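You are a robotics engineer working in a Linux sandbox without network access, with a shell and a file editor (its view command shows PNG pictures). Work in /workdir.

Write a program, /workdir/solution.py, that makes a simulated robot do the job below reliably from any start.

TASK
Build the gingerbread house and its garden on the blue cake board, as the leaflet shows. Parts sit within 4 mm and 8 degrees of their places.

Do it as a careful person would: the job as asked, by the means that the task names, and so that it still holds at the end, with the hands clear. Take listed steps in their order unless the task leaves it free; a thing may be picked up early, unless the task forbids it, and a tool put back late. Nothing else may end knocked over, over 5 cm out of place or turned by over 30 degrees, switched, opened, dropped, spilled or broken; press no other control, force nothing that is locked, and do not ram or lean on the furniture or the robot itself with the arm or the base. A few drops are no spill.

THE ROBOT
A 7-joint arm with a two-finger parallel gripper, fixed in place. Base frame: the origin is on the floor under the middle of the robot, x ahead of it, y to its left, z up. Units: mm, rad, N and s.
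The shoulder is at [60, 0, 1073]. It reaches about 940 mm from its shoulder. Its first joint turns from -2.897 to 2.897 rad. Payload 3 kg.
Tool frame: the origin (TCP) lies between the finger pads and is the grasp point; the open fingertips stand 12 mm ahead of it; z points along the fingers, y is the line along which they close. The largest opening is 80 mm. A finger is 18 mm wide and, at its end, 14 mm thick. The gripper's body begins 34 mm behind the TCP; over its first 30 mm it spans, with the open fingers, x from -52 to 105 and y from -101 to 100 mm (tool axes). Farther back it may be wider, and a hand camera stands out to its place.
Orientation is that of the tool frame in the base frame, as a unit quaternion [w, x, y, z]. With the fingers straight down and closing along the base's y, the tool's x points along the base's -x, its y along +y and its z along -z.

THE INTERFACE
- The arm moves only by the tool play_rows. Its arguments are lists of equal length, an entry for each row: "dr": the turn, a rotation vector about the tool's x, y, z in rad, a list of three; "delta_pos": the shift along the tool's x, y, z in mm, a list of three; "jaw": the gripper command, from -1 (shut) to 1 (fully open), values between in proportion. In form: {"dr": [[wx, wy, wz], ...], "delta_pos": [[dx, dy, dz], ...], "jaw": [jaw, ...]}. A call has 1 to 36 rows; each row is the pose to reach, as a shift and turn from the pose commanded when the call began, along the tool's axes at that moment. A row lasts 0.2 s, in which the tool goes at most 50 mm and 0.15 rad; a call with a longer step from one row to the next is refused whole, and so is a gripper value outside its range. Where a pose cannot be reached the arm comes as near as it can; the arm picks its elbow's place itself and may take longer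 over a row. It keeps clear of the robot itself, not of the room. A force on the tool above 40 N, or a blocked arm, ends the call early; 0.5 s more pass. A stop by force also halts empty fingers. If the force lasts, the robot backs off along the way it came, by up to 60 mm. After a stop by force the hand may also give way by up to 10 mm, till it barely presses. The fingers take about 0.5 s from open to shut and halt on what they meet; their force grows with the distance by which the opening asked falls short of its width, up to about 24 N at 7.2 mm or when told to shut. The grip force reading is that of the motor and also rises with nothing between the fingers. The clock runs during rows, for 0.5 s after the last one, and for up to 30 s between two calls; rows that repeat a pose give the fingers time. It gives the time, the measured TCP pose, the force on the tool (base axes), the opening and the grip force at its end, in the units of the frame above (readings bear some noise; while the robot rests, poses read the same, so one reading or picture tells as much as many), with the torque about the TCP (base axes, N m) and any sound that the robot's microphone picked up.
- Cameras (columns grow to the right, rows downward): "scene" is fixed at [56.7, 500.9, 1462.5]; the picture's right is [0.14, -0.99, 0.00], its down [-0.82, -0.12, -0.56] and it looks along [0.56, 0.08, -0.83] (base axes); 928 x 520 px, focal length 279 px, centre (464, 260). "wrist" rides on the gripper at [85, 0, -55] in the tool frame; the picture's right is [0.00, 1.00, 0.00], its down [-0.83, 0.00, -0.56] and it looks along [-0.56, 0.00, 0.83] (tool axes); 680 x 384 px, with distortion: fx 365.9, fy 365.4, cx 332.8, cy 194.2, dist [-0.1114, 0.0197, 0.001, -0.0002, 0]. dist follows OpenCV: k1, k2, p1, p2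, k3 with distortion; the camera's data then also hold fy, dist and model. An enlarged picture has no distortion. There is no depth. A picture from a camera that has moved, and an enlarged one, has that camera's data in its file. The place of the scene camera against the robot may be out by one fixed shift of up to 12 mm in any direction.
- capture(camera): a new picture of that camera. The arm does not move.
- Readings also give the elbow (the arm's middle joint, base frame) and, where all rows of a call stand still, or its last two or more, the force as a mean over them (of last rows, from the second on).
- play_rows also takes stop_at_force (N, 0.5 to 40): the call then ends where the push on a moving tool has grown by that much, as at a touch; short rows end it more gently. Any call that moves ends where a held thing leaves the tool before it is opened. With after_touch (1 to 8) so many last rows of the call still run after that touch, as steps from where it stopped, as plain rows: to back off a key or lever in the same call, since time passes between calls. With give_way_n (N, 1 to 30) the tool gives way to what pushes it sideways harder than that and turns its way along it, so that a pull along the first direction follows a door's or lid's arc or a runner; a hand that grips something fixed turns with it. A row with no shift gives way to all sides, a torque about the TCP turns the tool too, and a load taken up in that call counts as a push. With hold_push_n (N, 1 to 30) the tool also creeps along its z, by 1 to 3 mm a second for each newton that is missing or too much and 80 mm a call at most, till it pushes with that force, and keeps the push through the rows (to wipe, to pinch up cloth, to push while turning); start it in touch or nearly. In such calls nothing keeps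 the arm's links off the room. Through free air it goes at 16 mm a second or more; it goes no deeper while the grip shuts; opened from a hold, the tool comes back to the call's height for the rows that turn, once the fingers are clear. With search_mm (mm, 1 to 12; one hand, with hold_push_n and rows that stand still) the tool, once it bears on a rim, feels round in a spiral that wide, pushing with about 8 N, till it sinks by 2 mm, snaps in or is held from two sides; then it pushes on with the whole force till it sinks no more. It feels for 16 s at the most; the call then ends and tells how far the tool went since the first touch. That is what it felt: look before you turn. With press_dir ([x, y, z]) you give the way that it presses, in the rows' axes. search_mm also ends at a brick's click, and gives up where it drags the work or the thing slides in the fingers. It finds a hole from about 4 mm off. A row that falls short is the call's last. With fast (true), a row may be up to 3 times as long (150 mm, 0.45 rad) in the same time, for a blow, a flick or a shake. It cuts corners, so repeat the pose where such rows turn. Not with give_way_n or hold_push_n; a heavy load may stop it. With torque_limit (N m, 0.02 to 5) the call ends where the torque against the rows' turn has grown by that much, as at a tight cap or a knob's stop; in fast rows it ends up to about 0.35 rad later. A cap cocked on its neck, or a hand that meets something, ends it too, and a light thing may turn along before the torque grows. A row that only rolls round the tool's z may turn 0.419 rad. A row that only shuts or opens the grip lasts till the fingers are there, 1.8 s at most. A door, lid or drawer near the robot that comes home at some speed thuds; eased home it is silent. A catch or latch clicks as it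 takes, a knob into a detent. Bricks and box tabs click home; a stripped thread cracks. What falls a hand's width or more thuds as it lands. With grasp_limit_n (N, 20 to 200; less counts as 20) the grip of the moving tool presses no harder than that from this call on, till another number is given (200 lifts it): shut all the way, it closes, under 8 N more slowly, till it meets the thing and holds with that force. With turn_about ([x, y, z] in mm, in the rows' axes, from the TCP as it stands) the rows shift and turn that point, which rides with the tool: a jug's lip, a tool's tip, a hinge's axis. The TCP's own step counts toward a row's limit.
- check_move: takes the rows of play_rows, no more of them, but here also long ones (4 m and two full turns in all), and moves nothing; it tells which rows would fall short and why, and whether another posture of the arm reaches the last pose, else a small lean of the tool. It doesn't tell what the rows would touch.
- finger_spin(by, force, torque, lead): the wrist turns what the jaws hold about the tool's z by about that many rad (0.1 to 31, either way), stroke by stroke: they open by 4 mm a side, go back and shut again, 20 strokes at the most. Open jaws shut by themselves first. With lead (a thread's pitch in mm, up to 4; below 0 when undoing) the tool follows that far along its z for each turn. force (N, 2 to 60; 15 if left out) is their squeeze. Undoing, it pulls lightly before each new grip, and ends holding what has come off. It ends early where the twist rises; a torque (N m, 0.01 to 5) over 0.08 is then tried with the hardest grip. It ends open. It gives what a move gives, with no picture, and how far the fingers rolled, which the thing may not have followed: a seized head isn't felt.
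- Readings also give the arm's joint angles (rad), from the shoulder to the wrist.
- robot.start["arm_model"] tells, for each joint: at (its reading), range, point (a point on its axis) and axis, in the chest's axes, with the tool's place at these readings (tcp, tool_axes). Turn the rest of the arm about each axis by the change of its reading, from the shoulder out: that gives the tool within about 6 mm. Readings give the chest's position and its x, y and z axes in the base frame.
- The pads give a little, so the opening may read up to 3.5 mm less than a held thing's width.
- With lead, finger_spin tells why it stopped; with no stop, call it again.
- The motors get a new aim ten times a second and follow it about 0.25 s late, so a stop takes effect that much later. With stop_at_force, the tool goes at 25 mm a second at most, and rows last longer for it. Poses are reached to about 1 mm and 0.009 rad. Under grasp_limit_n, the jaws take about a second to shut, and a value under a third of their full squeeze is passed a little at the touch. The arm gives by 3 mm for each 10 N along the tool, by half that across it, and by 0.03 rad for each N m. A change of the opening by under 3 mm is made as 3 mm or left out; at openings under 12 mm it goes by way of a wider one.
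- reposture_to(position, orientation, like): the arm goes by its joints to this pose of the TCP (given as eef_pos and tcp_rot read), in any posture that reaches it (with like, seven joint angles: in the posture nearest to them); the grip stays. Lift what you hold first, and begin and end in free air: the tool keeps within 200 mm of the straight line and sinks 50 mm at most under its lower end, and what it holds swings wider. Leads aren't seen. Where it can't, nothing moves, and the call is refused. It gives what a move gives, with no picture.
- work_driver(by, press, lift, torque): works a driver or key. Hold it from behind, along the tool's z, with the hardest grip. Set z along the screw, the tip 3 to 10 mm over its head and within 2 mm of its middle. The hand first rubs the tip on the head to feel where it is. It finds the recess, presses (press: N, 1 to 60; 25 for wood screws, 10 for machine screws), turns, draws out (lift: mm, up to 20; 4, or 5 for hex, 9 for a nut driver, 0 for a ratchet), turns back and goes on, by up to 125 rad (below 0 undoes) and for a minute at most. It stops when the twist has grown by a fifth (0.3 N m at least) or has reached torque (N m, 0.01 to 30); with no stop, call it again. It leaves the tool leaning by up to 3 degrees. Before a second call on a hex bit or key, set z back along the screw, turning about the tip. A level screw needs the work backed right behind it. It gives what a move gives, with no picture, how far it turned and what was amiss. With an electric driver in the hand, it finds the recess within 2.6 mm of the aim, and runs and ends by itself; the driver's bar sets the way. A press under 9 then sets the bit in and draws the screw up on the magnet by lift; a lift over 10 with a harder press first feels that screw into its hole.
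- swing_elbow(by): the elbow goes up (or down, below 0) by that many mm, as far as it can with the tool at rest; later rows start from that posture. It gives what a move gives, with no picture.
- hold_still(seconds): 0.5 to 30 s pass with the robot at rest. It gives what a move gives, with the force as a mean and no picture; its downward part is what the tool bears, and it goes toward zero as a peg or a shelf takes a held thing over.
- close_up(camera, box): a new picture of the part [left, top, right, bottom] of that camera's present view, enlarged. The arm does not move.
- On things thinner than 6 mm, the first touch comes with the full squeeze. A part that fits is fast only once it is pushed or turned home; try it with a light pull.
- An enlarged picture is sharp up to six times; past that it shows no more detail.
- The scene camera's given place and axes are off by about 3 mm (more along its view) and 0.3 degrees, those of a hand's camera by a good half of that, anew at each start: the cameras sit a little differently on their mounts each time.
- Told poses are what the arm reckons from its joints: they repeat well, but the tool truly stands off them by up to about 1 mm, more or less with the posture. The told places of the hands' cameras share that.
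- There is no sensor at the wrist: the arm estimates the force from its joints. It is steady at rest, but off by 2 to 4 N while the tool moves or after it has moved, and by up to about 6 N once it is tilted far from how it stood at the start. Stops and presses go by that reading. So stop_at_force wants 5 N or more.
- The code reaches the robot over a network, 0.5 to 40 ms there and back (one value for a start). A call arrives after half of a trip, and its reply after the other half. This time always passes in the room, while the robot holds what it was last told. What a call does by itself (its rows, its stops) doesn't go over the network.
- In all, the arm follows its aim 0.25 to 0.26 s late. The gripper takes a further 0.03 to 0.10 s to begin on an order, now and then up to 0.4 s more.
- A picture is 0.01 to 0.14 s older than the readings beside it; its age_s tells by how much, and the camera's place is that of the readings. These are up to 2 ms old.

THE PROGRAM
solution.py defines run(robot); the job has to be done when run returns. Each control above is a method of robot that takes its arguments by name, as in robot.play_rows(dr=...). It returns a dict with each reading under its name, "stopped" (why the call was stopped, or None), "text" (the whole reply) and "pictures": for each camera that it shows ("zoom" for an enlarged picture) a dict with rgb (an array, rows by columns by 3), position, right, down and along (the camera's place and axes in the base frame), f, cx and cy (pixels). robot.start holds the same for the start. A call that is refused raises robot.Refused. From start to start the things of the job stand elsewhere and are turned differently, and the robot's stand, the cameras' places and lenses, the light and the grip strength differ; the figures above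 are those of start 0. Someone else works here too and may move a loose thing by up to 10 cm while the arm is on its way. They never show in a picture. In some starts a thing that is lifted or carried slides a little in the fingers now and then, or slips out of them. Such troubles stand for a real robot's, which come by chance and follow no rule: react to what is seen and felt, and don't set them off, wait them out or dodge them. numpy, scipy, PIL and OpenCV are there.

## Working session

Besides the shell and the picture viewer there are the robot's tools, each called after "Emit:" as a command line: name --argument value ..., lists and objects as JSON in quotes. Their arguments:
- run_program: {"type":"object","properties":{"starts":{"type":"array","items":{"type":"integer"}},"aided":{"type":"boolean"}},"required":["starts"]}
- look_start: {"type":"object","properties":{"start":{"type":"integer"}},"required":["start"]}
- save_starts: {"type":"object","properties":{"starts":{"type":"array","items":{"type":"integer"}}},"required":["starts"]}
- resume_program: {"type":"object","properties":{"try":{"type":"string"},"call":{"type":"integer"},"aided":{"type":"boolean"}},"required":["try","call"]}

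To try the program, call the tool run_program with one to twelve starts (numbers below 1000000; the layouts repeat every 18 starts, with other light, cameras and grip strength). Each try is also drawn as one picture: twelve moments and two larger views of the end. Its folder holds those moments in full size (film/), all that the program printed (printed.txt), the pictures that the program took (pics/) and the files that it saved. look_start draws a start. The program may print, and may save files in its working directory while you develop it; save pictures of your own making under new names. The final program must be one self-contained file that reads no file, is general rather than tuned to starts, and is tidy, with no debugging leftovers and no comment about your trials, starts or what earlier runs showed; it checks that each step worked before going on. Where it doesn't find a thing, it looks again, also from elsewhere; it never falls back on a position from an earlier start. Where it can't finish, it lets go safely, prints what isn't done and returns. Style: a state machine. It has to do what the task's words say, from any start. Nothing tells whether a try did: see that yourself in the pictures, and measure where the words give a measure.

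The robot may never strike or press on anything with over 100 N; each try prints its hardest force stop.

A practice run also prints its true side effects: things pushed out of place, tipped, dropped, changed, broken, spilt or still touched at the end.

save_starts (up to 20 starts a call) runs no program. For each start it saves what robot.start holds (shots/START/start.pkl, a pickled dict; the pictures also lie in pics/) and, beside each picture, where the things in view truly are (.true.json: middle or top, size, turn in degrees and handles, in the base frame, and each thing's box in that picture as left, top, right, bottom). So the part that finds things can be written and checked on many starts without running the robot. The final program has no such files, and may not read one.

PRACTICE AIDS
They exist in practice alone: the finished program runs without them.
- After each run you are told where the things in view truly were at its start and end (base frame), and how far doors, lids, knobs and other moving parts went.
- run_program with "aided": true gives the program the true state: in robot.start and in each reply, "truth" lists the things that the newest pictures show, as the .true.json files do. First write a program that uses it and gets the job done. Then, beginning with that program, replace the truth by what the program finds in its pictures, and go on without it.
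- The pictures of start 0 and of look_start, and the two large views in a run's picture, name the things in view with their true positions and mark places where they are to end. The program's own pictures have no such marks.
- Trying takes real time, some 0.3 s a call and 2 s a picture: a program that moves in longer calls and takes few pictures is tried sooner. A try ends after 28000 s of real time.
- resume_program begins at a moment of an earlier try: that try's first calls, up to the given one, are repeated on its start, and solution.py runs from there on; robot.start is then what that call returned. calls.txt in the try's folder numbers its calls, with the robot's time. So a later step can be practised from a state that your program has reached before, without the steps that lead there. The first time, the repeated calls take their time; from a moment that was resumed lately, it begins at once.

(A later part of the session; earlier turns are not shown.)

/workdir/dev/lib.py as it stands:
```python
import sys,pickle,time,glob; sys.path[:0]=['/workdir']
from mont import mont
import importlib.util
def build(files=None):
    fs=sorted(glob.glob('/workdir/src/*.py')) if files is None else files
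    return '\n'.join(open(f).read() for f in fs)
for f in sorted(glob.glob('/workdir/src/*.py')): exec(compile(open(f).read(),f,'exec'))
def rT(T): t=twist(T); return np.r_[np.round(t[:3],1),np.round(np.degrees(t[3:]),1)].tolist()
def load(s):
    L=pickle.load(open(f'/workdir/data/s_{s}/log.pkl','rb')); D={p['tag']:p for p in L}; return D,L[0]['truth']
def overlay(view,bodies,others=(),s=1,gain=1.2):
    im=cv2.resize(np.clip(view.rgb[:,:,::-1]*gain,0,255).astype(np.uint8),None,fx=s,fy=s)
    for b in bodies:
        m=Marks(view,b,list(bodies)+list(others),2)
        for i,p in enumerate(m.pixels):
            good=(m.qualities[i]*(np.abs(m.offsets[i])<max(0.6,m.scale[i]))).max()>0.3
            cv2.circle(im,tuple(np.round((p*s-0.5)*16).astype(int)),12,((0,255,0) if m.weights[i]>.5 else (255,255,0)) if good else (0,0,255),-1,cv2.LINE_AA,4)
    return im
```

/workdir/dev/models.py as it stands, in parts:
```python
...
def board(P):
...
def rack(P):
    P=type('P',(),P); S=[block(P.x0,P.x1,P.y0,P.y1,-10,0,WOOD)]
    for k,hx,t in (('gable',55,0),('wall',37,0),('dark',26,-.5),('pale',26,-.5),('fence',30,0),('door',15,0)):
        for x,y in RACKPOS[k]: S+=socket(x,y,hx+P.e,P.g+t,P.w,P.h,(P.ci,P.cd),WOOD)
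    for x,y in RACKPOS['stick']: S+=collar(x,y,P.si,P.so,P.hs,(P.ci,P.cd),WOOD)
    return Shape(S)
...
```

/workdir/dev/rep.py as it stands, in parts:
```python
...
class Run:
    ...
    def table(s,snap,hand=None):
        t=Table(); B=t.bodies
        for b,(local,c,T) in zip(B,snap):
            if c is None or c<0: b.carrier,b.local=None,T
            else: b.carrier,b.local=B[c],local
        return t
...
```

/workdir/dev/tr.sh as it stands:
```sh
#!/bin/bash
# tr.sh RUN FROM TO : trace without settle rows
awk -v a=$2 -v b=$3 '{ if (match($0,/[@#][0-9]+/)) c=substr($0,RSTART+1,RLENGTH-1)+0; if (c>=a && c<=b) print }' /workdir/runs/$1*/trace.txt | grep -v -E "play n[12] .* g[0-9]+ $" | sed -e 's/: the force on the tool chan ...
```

```bash
cd /workdir; dev/tr.sh 044_start234 0 1100 | grep -n -E "^(APPROACH|CHECK|CHOOSE|SEEK|short)" | awk '{ if ($0 ~ /short/) n++; else { if (n) printf "(short x%d)\n", n; n=0; print } }' | tail -40;  dev/tr.sh 044_start234 0 1100 | tail -n +1 | awk '/^APPROACH.*yellow/{p=1} p' | cut -c1-140 | awk '{ if ($0 ~ /short/) {n++; if (n<3) print} else { if (n) printf "(short x%d)\n", n; n=0; print } }' | head -90
```

```text
101:APPROACH @100 t187 real559 wall grip [0 0 45.0|0 0 180.0] open 21/21 try 1
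137:CHECK @128 t235 real701 wall off [0 0 0|0 0 0]
143:CHOOSE @137 t249 real734 
144:APPROACH @138 t249 real738 wall grip [0 0 45.0|0 0 180.0] open 21/21 try 1
180:CHECK @169 t298 real885 wall off [0 0 0|0 0 0]
186:CHOOSE @178 t311 real912 
187:APPROACH @179 t311 real919 door grip [0 4.6 35.9|-9.4 9.4 89.6] open 44/44 try 1
216:CHECK @208 t357 real1023 door off [0 0 0|0 0 0]
222:CHOOSE @217 t372 real1051 
223:APPROACH @218 t372 real1054 roof grip [7.7 0 23.4|-18.8 0 179.0] open 42/42 try 1
253:CHECK @240 t410 real1144 roof off [0 0 0|0 0 0]
258:CHOOSE @248 t418 real1164 
259:APPROACH @249 t418 real1171 roof grip [8.3 0 21.0|0 0 0] open 42/42 try 1
291:CHECK @275 t470 real1283 roof off [0 0 0|0 0 0]
298:CHOOSE @285 t490 real1325 
299:APPROACH @286 t490 real1331 chimney grip [0.6 0 34.9|0 12.0 0] open 40/40 try 1
333:CHECK @314 t536 real1412 chimney off [0 0 0|0 0 0]
339:CHOOSE @323 t549 real1438 
340:APPROACH @324 t549 real1442 dark tree grip [0 0 54.0|0 0 -90.0] open 48/48 try 1
368:CHECK @351 t593 real1533 dark tree off [0 0 0|0 0 0]
374:CHOOSE @360 t603 real1555 
375:APPROACH @361 t603 real1561 dark tree grip [0 0.6 53.9|-9.4 9.4 89.6] open 48/48 try 1
404:CHECK @389 t649 real1662 dark tree off [0 0 0|0 0 0]
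410:CHOOSE @398 t659 real1682 
411:APPROACH @399 t659 real1691 pale tree grip [0 -1.1 53.8|17.3 -17.3 88.8] open 48/42 try 1
460:CHECK @444 t723 real1833 pale tree off [0 0 0|0 0 0]
467:CHOOSE @454 t736 real1858 
468:APPROACH @455 t736 real1863 pale tree grip [0 1.1 53.8|-17.3 -17.3 -88.8] open 48/42 try 1
518:CHECK @498 t801 real2003 pale tree off [0 0 0|0 0 0]
524:CHOOSE @507 t812 real2022 
525:APPROACH @508 t812 real2049 orange gumdrop grip [1.0 0.4 20.8|-30.1 -6.0 -154.9] open 34/34 try 1
556:CHECK @536 t860 real2124 orange gumdrop off [0 0 0|0 0 0]
561:CHOOSE @544 t869 real2140 
562:APPROACH @545 t869 real2156 purple gumdrop grip [-0.8 -0.8 20.8|8.6 -20.9 44.4] open 34/34 try 1
595:CHECK @579 t921 real2241 purple gumdrop off [0 0 0|0 0 0]
601:CHOOSE @588 t929 real2257 
602:APPROACH @589 t929 real2267 yellow gumdrop grip [1.1 0 20.8|34.3 0 176.7] open 34/34 try 1
634:CHECK @618 t968 real2337 yellow gumdrop off [0 0 0|0 0 0]
640:CHOOSE @627 t979 real2354 
955:SEEK @981 t979 real2725 
APPROACH @589 t929 real2267 yellow gumdrop grip [1.1 0 20.8|34.3 0 176.7] open 34/34 try 1
   #590 play n3 d[0,0,0] f[0.6,1.1,-0.5] w33.3 g0 
   #592 play n17 d[327.5,61.2,63.6] f[-0.6,1.7,-0.7] w33.3 g0 
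   #593 swin n0 d[0] f[0.2,0.5,0.8] w33.3 g0 
  fit yellow gumdrop [594,595] 0.96 [1.0 1.1 -0.7|-0.2 -0.8 0.4]
  fit yellow gumdrop [594,595] 0.96 [-0.5 0 0.2|0 0 0.6]
GRASP @595 t940 real2277 
   #596 play n3 d[18.1,-1.2,44.0] f[0.4,0.2,-0.4] w33.3 g0 
  fit yellow gumdrop [597,598] 0.97 [-0.4 0.3 0|-0.1 0 0]
  fit yellow gumdrop [594,595,597,598] 0.97 [1.1 -0.2 0.3|-0.4 -2.5 -0.5]
  fit yellow gumdrop [594,595,597,598] 0.97 [-0.3 0.1 0.5|0 0 0.4]
   #600 play n8 d[8.8,0,21.6] f[0.3,2.0,0.2] w33.3 g0 
   #601 play n3 d[0,0,0] f[0.3,2.1,0.1] w22.3 g0 
   #602 play n3 d[0,0,0] f[0.3,2.0,0.1] w17.3 g10 
LIFT @602 t948 real2288 
   #603 play n6 d[-6.0,0,-14.8] f[0.6,0.5,-1.1] w17.3 g10 
   #604 play n5 d[-9.4,0,-23.2] f[1.1,0.3,-0.9] w17.3 g10 
CARRY @604 t951 real2294 
   #606 play n25 d[-274.1,151.3,109.9] f[0.7,-0.4,-1.4] w17.3 g10 
   #607 swin n0 d[0] f[0.6,-0.5,-1.6] w17.3 g10 
  held yellow gumdrop [608,609] as 0.57 best 0.57  
  fit board [608] 0.81 [-0.6 -1.0 0.5|0 0 0.1] err[-0.6,-0.4,1.1] -0 t0
INSERT @609 t958 real2310 
   #610 play n6 d[8.0,0,19.7] f[1.4,2.0,0.7] w17.3 g10 
  held yellow gumdrop [611,612] as 0.54 best 0.60  
  fit board [611] 0.73 [-0.1 0.2 0.5|0 0 0] err[-0.5,-0.2,1.2] -0 t0
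   #614 play n7 d[3.6,0,8.9] f[0.8,-0.5,1.2] w17.1 g10 
  held yellow gumdrop [615,616] as 0.29 best 0.44  
  fit board [615] 0.71 [0.1 0.2 0.6|0 0 0] err[-0.2,-0.2,1.3] -0 t0
RELEASE @616 t964 real2329 yellow gumdrop off [0.2 0 2.3|-0.1 -0.1 -0.1]
   #617 play n3 d[0,0,0] f[1.4,0,1.6] w33.1 g0 
   #618 play n7 d[-10.3,0,-25.3] f[1.1,0.1,-1.1] w33.1 g0 
CHECK @618 t968 real2337 yellow gumdrop off [0 0 0|0 0 0]
   #620 play n13 d[3.0,12.3,-103.8] f[1.0,0.1,-1.1] w33.1 g0 
   #621 swin n0 d[0] f[0.9,0.2,0.3] w33.1 g0 
   #625 play n22 d[-44.7,-45.0,0] f[-0.1,-0.4,-0.4] w33.1 g0 
  fit board [622,623,626,627] 0.79 [0.1 0.4 0.3|0 0.1 0] err[0.2,0,1.0] -0 t0
  ident yellow gumdrop [622,623,626,627] True [0.86,0.86] [-0.9 -0.4 0.7|0.5 2.5 158.5] 
CHOOSE @627 t979 real2354 
   short row 1,2,3,4,5,6,7 (row 1: the arm would meet the robot's body; short by 124.0 mm and 0.157 rad; another posture of the arm reaches 
   short row 1,2,3,4,5,6,7,8,9 (row 1: the arm would meet the robot's body; short by 124.0 mm and 0.157 rad; another posture of the arm reac
(short x314)
SEEK @981 t979 real2725 
   short row 2,3 (row 2: the arm would meet the robot's body; short by 265.0 mm and 0.227 rad; another posture of the arm reaches the last p
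   short row 2 (row 2: the arm would meet the robot's body; short by 299.0 mm and 0.506 rad; another posture of the arm reaches the last pos
(short x18)
  fit rack [] 00 [0 0 0|0 0 0]
Traceback (most recent call last):
  File "solution.py",line 2252,in run
    state = state()
  File "solution.py",line 1889,in seek
    table.locate(body,views,body.centre,350)
    ~~~~~~~~~~~~^^^^^^^^^^^^^^^^^^^^^^^^^^^^^^^
  File "solution.py",line 2211,in _locate2
    _CUR['quiet'],_CUR['best'] = True,0; ok = _locate(self,body,*a,**k); _CUR['quiet'] = False
                                                ~~~~~~~^^^^^^^^^^^^^^^^^^^^^
  File "solution.py",line 1605,in locate
    for merit,body.T in Clues(group,views,known,middle,within).search(rests):
                         ~~~~~^^^^^^^^^^^^^^^^^^^^^^^^^^^^^^^^^^^^^
  File "solution.py",line 791,in __init__
    self.grids,self.gains,self.depths = zip(*(self._chart(view,known,middle,within) for view in views))
    ^^^^^^^^^^^^^^^^^^^^^^^^^^^^^^^^^^^
ValueError: not enough values to unpack (expected 3,got 0)
```

```bash
cd /workdir; cat > dev/t20.py <<'E'
from rep import *
r=Run('044_start234')
for c in list(range(560,632))+list(range(978,1010)):
    if c in r.C and r.C[c][2]!='close_up':
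        e=r.C[c]
        if e[2]=='check_move':
            if c>625: print(c,len(e[3]['jaw']),np.round(e[3]['delta_pos'][-1]), str(e[4].get('would fall short'))[:260])
        else: print(c,e[2],e[4].get('eef_pos'),e[4].get('elbow'),e[4].get('joint angles'), e[4]['text'][-100:] if e[2]=='swing_elbow' else '')
t=r.table(r.V[627][9]); print(np.round(t.board.centre),np.round(t.rack.centre))
print(r.C[625][4]['text'])
E
./py t20.py | cut -c1-330
```

```text
560 play_rows [412.3, 123.6, 765.3] [207.9, 140.0, 1327.9] [0.984, 0.449, -0.593, 2.496, 0.55, 0.728, -3.332] 
561 play_rows [412.3, 123.6, 765.3] [207.9, 140.0, 1327.9] [0.986, 0.449, -0.592, 2.496, 0.545, 0.726, -3.337] 
562 play_rows [412.3, 123.6, 765.3] [207.9, 140.0, 1327.9] [0.986, 0.449, -0.592, 2.496, 0.545, 0.726, -3.337] 
563 play_rows [412.8, 123.7, 781.9] [199.0, 128.9, 1339.1] [1.005, 0.396, -0.625, 2.51, 0.492, 0.75, -3.299] 
564 play_rows [412.6, 123.1, 806.5] [184.8, 109.9, 1354.0] [1.033, 0.311, -0.674, 2.529, 0.403, 0.791, -3.236] 
566 play_rows [363.8, 262.0, 808.4] [125.9, 136.0, 1362.0] [1.426, 0.25, -0.59, 2.67, 0.895, 0.298, -1.911] 
567 play_rows [318.5, 391.0, 808.8] [73.1, 212.1, 1321.1] [1.66, 0.464, -0.4, 2.381, 1.869, -0.059, -1.227] 
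568 swing_elbow [318.4, 391.0, 808.9] [73.1, 212.1, 1321.1] [1.66, 0.464, -0.4, 2.381, 1.869, -0.058, -1.227] chest position: [-0.0, -0.1, 1073.1]
chest axes: [[1.0, 0.0, 0.0], [0.0, 1.0, 0.0], [0.0, 0.0, 1.0]]
571 play_rows [318.2, 391.7, 786.7] [59.1, 233.0, 1302.0] [1.744, 0.559, -0.487, 2.337, 2.019, 0.01, -1.333] 
574 play_rows [317.4, 390.7, 787.2] [57.9, 232.0, 1303.1] [1.745, 0.555, -0.489, 2.34, 2.019, 0.009, -1.333] 
575 play_rows [317.1, 391.2, 777.2] [56.0, 239.0, 1296.1] [1.756, 0.588, -0.501, 2.327, 2.051, 0.038, -1.351] 
578 play_rows [317.2, 391.3, 777.5] [56.0, 239.0, 1296.1] [1.756, 0.588, -0.501, 2.327, 2.051, 0.038, -1.351] 
579 play_rows [317.4, 390.8, 804.4] [70.9, 215.0, 1319.1] [1.676, 0.478, -0.415, 2.379, 1.885, -0.038, -1.236] 
581 play_rows [286.3, 359.6, 900.8] [28.9, 97.1, 1382.9] [2.8, 0.239, -1.733, 2.625, 0.422, 0.602, -0.08] 
582 swing_elbow [286.5, 359.7, 900.9] [28.9, 97.1, 1382.9] [2.8, 0.239, -1.733, 2.625, 0.422, 0.602, -0.08] chest position: [-0.0, -0.1, 1073.1]
chest axes: [[1.0, 0.0, 0.0], [0.0, 1.0, 0.0], [0.0, 0.0, 1.0]]
586 play_rows [348.8, 360.2, 900.5] [91.0, 98.1, 1383.1] [2.11, 0.122, -1.194, 2.52, 0.204, 0.588, -1.611] 
590 play_rows [348.8, 360.2, 900.5] [91.0, 98.1, 1383.1] [2.11, 0.122, -1.194, 2.52, 0.204, 0.588, -1.611] 
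592 play_rows [537.7, 84.9, 836.7] [212.7, 129.9, 1331.0] [1.044, 0.48, -0.935, 2.346, 1.134, 0.873, -2.454] 
593 swing_elbow [537.9, 84.7, 836.9] [217.9, 89.0, 1345.1] [0.803, 0.37, -0.686, 2.361, 1.002, 0.756, -2.384] chest position: [-0.0, -0.1, 1073.1]
chest axes: [[1.0, 0.0, 0.0], [0.0, 1.0, 0.0], [0.0, 0.0, 1.0]]
596 play_rows [538.8, 85.2, 788.8] [250.0, 107.0, 1316.0] [0.728, 0.506, -0.592, 2.311, 1.133, 0.742, -2.501] 
599 play_rows [539.5, 85.3, 789.8] [249.1, 106.9, 1317.1] [0.728, 0.503, -0.593, 2.309, 1.131, 0.744, -2.498] 
600 play_rows [539.1, 84.9, 766.4] [263.0, 113.1, 1302.0] [0.693, 0.565, -0.55, 2.285, 1.189, 0.731, -2.548] 
601 play_rows [539.1, 84.8, 766.4] [263.0, 113.1, 1302.0] [0.693, 0.565, -0.55, 2.285, 1.189, 0.731, -2.548] 
602 play_rows [539.1, 84.9, 766.4] [263.0, 113.1, 1302.0] [0.693, 0.565, -0.55, 2.285, 1.189, 0.731, -2.548] 
603 play_rows [539.4, 84.9, 782.7] [254.1, 106.9, 1313.1] [0.709, 0.52, -0.571, 2.302, 1.143, 0.735, -2.512] 
604 play_rows [539.2, 84.9, 807.2] [238.9, 98.0, 1328.0] [0.731, 0.449, -0.604, 2.328, 1.07, 0.742, -2.452] 
606 play_rows [349.8, 358.0, 808.6] [132.9, 192.9, 1326.0] [1.288, 0.431, -0.199, 2.288, 2.367, -0.113, -1.934] 
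607 swing_elbow [349.8, 357.8, 808.6] [132.9, 192.9, 1326.0] [1.292, 0.431, -0.201, 2.288, 2.368, -0.113, -1.936] chest position: [-0.0, -0.1, 1073.1]
chest axes: [[1.0, 0.0, 0.0], [0.0, 1.0, 0.0], [0.0, 0.0, 1.0]]
610 play_rows [350.4, 357.3, 786.9] [126.2, 212.1, 1313.0] [1.37, 0.497, -0.283, 2.276, 2.4, -0.052, -1.936] 
613 play_rows [349.2, 357.5, 786.9] [126.2, 212.1, 1313.0] [1.375, 0.497, -0.286, 2.278, 2.403, -0.052, -1.936] 
614 play_rows [349.0, 357.3, 777.7] [122.9, 219.0, 1306.9] [1.401, 0.525, -0.311, 2.272, 2.417, -0.03, -1.937] 
617 play_rows [349.1, 357.3, 777.8] [122.9, 219.0, 1306.9] [1.401, 0.525, -0.311, 2.272, 2.417, -0.03, -1.936] 
618 play_rows [348.6, 358.0, 805.0] [129.1, 196.9, 1324.0] [1.321, 0.442, -0.223, 2.293, 2.351, -0.099, -1.902] 
620 play_rows [308.3, 341.4, 899.8] [-31.0, 142.3, 1352.1] [2.649, 0.499, -1.616, 2.601, 0.784, 0.731, -0.007] 
621 swing_elbow [308.4, 341.5, 899.8] [55.0, 84.0, 1389.0] [2.85, 0.168, -1.864, 2.646, 0.291, 0.564, 0.34] 
chest position: [0.1, -0.1, 1073.1]
chest axes: [[1.0, 0.0, 0.0], [0.0, 1.0, 0.0], [0.0, 0.0, 1.0]]
625 play_rows [367.0, 316.9, 899.9] [103.7, 69.1, 1389.0] [2.513, 0.047, -1.7, 2.59, 0.086, 0.56, -1.222] 
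628 8 [-153.   73.  114.] row 1, 2, 3, 4, 5, 6, 7 (row 1: the arm would meet the robot's body; short by 124.0 mm and 0.157 rad; another posture of the arm reaches the last pose)
629 11 [-153.   73.  114.] row 1, 2, 3, 4, 5, 6, 7, 8, 9 (row 1: the arm would meet the robot's body; short by 124.0 mm and 0.157 rad; another posture of the arm reaches the last pose)
630 8 [-153.   73.  114.] row 1, 2, 3, 4, 5, 6, 7 (row 1: the arm would meet the robot's body; short by 124.0 mm and 0.157 rad; another posture of the arm reaches the last pose)
631 11 [-153.   73.  114.] row 1, 2, 3, 4, 5, 6, 7, 8, 9 (row 1: the arm would meet the robot's body; short by 124.0 mm and 0.157 rad; another posture of the arm reaches the last pose)
978 11 [ 200. -135.  125.] row 1, 2, 3, 4, 5, 6, 7, 8 (row 1: the arm would meet the robot's body; short by 124.0 mm and 0.157 rad; another posture of the arm reaches the last pose)
979 9 [ 200. -135.  125.] row 1, 2, 3, 4, 5, 6, 7 (row 1: the arm would meet the robot's body; short by 124.0 mm and 0.157 rad; another posture of the arm reaches the last pose)
980 9 [ 200. -135.  125.] row 1, 2, 3, 4, 5, 6, 7 (row 1: the arm would meet the robot's body; short by 124.0 mm and 0.157 rad; another posture of the arm reaches the last pose)
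981 10 [ 200. -135.  125.] row 1, 2, 3, 4, 5, 6, 7 (row 1: the arm would meet the robot's body; short by 124.0 mm and 0.157 rad; another posture of the arm reaches the last pose)
982 3 [-263.  230. -107.] row 2, 3 (row 2: the arm would meet the robot's body; short by 265.0 mm and 0.227 rad; another posture of the arm reaches the last pose)
983 1 [ -11.  -26. -120.] None
984 2 [-263.  230. -107.] row 2 (row 2: the arm would meet the robot's body; short by 299.0 mm and 0.506 rad; another posture of the arm reaches the last pose)
985 3 [-205.  233.  -89.] row 2, 3 (row 2: the arm would meet the robot's body; short by 238.0 mm and 0.035 rad; another posture of the arm reaches the last pose)
986 1 [ -11.  -26. -120.] None
987 2 [-205.  233.  -89.] row 2 (row 2: the arm would meet the robot's body; short by 277.0 mm and 0.349 rad; another posture of the arm reaches the last pose)
988 3 [-154.  250.  -58.] row 2, 3 (row 2: the arm would meet the robot's body; short by 223.0 mm and 0.192 rad; another posture of the arm reaches the last pose)
989 1 [ -11.  -26. -120.] None
990 2 [-154.  250.  -58.] row 2 (row 2: the arm would meet the robot's body; short by 270.0 mm and 0.314 rad; another posture of the arm reaches the last pose)
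991 4 [-290.  198. -107.] row 2, 3, 4 (row 2: the arm would meet the robot's body; short by 81.0 mm and 0.297 rad; another posture of the arm reaches the last pose)
992 1 [ -11.  -26. -120.] None
993 3 [-290.  198. -107.] row 2, 3 (row 2: the arm would meet the robot's body; short by 129.0 mm and 0.611 rad; another posture of the arm reaches the last pose)
994 3 [-239.  162.  -89.] row 2, 3 (row 2: the arm would meet the robot's body; short by 186.0 mm and 0.524 rad; another posture of the arm reaches the last pose)
995 1 [ -11.  -26. -120.] None
996 3 [-239.  162.  -89.] row 2, 3 (row 2: the arm would meet the robot's body; short by 78.0 mm and 0.314 rad; another posture of the arm reaches the last pose)
997 3 [-169.  170.  -58.] row 2, 3 (row 2: the arm would meet the robot's body; short by 150.0 mm and 0.314 rad; another posture of the arm reaches the last pose)
998 1 [ -11.  -26. -120.] None
999 3 [-169.  170.  -58.] row 2, 3 (row 2: the arm would meet the robot's body; short by 65.0 mm and 0.209 rad; another posture of the arm reaches the last pose)
1000 4 [-279.  269. -107.] row 2, 3, 4 (row 2: the arm would meet the robot's body; short by 93.0 mm and 0.227 rad; another posture of the arm reaches the last pose)
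1001 1 [ -11.  -26. -120.] None
1002 2 [-279.  269. -107.] row 2 (row 2: the arm would meet the robot's body; short by 335.0 mm and 0.524 rad; another posture of the arm reaches the last pose)
1003 3 [-234.  306.  -89.] row 2, 3 (row 2: the arm would meet the robot's body; short by 312.0 mm and 0.628 rad; another posture of the arm reaches the last pose)
1004 1 [ -11.  -26. -120.] None
1005 3 [-234.  306.  -89.] row 2, 3 (row 2: the arm would meet the robot's body; short by 150.0 mm and 0.157 rad; another posture of the arm reaches the last pose)
1006 3 [-183.  325.  -58.] row 2, 3 (row 2: the arm would meet the robot's body; short by 302.0 mm and 0.541 rad; another posture of the arm reaches the last pose)
1007 1 [ -11.  -26. -120.] None
1008 2 [-183.  325.  -58.] row 2 (row 2: the arm would meet the robot's body; short by 357.0 mm and 0.332 rad; another posture of the arm reaches the last pose)
[362. 427. 755.] [121. 608. 752.]
time_s: 978.7
eef_pos: [367.0, 316.9, 899.9]
tcp_rot: [0.001, 0.831, -0.556, 0.001]
force: [-0.1, -0.4, -0.4]
mean force: [-0.65, 0.58, -0.05]
torque: [-0.03, -0.12, -0.06]
width: 33.1
grasp_force: 0.0
joint angles: [2.513, 0.047, -1.7, 2.59, 0.086, 0.56, -1.222]
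elbow: [103.7, 69.1, 1389.0]
joints allow a turn about the tool's z of: [4.014, -3.142]
chest position: [0.1, -0.1, 1073.1]
chest axes: [[1.0, 0.0, -0.0001], [0.0, 1.0, 0.0], [0.0001, 0.0, 1.0]]
```

```bash
cd /workdir; ls runs/044_start232 runs/044_start232/film; cat dev/gum.py; ./py rep.py 044_start232 4 0.55 r572 r576 r590 r594 r740 r744 r758 r762 r682 r686 r700 r704 r631 r636
```

```text
runs/044_start232:
calls.txt
film
film.png
log.pkl
pics
printed.txt
solution.py
trace.txt

runs/044_start232/film:
00_0s.png
01_72s.png
02_126s.png
03_200s.png
04_317s.png
05_492s.png
06_753s.png
07_935s.png
08_1159s.png
09_1465s.png
10_1832s.png
11_2198s.png
import glob,re,sys
rows=[]
for f in sorted(glob.glob('/workdir/runs/0[34]*/trace.txt')):
    L=open(f).read().split('\n'); park=False; grip=''
    for i,l in enumerate(L):
        if l.startswith('APPROACH'): park='try 0' in l; grip=l
        if l.startswith('RELEASE') and 'gumdrop' in l and not park:
            z=float(re.search(r'off \[(\S+) (\S+) (\S+)\|',l).group(3))
            fo=[x for x in L[max(i-6,0):i] if ' play ' in x][-1]
            nxt=[x for x in L[i+1:i+40] if re.match(r'(SEEK|CHOOSE)',x)]
            held=[x for x in L[max(i-4,0):i] if 'held' in x]
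            rows.append((z,nxt[0][:4] if nxt else '?',f.split('/')[3],l.split()[1],re.search(r'f\[.*?\]',fo).group(0),held[-1].split('] ',1)[1][:22] if held else ''))
rows.sort()
import collections
print(len(rows)); print(collections.Counter((round(r[0]*2)/2,r[1]) for r in rows))
for r in rows:
    if r[1]=='SEEK' or r[0]>3: print(r)
```

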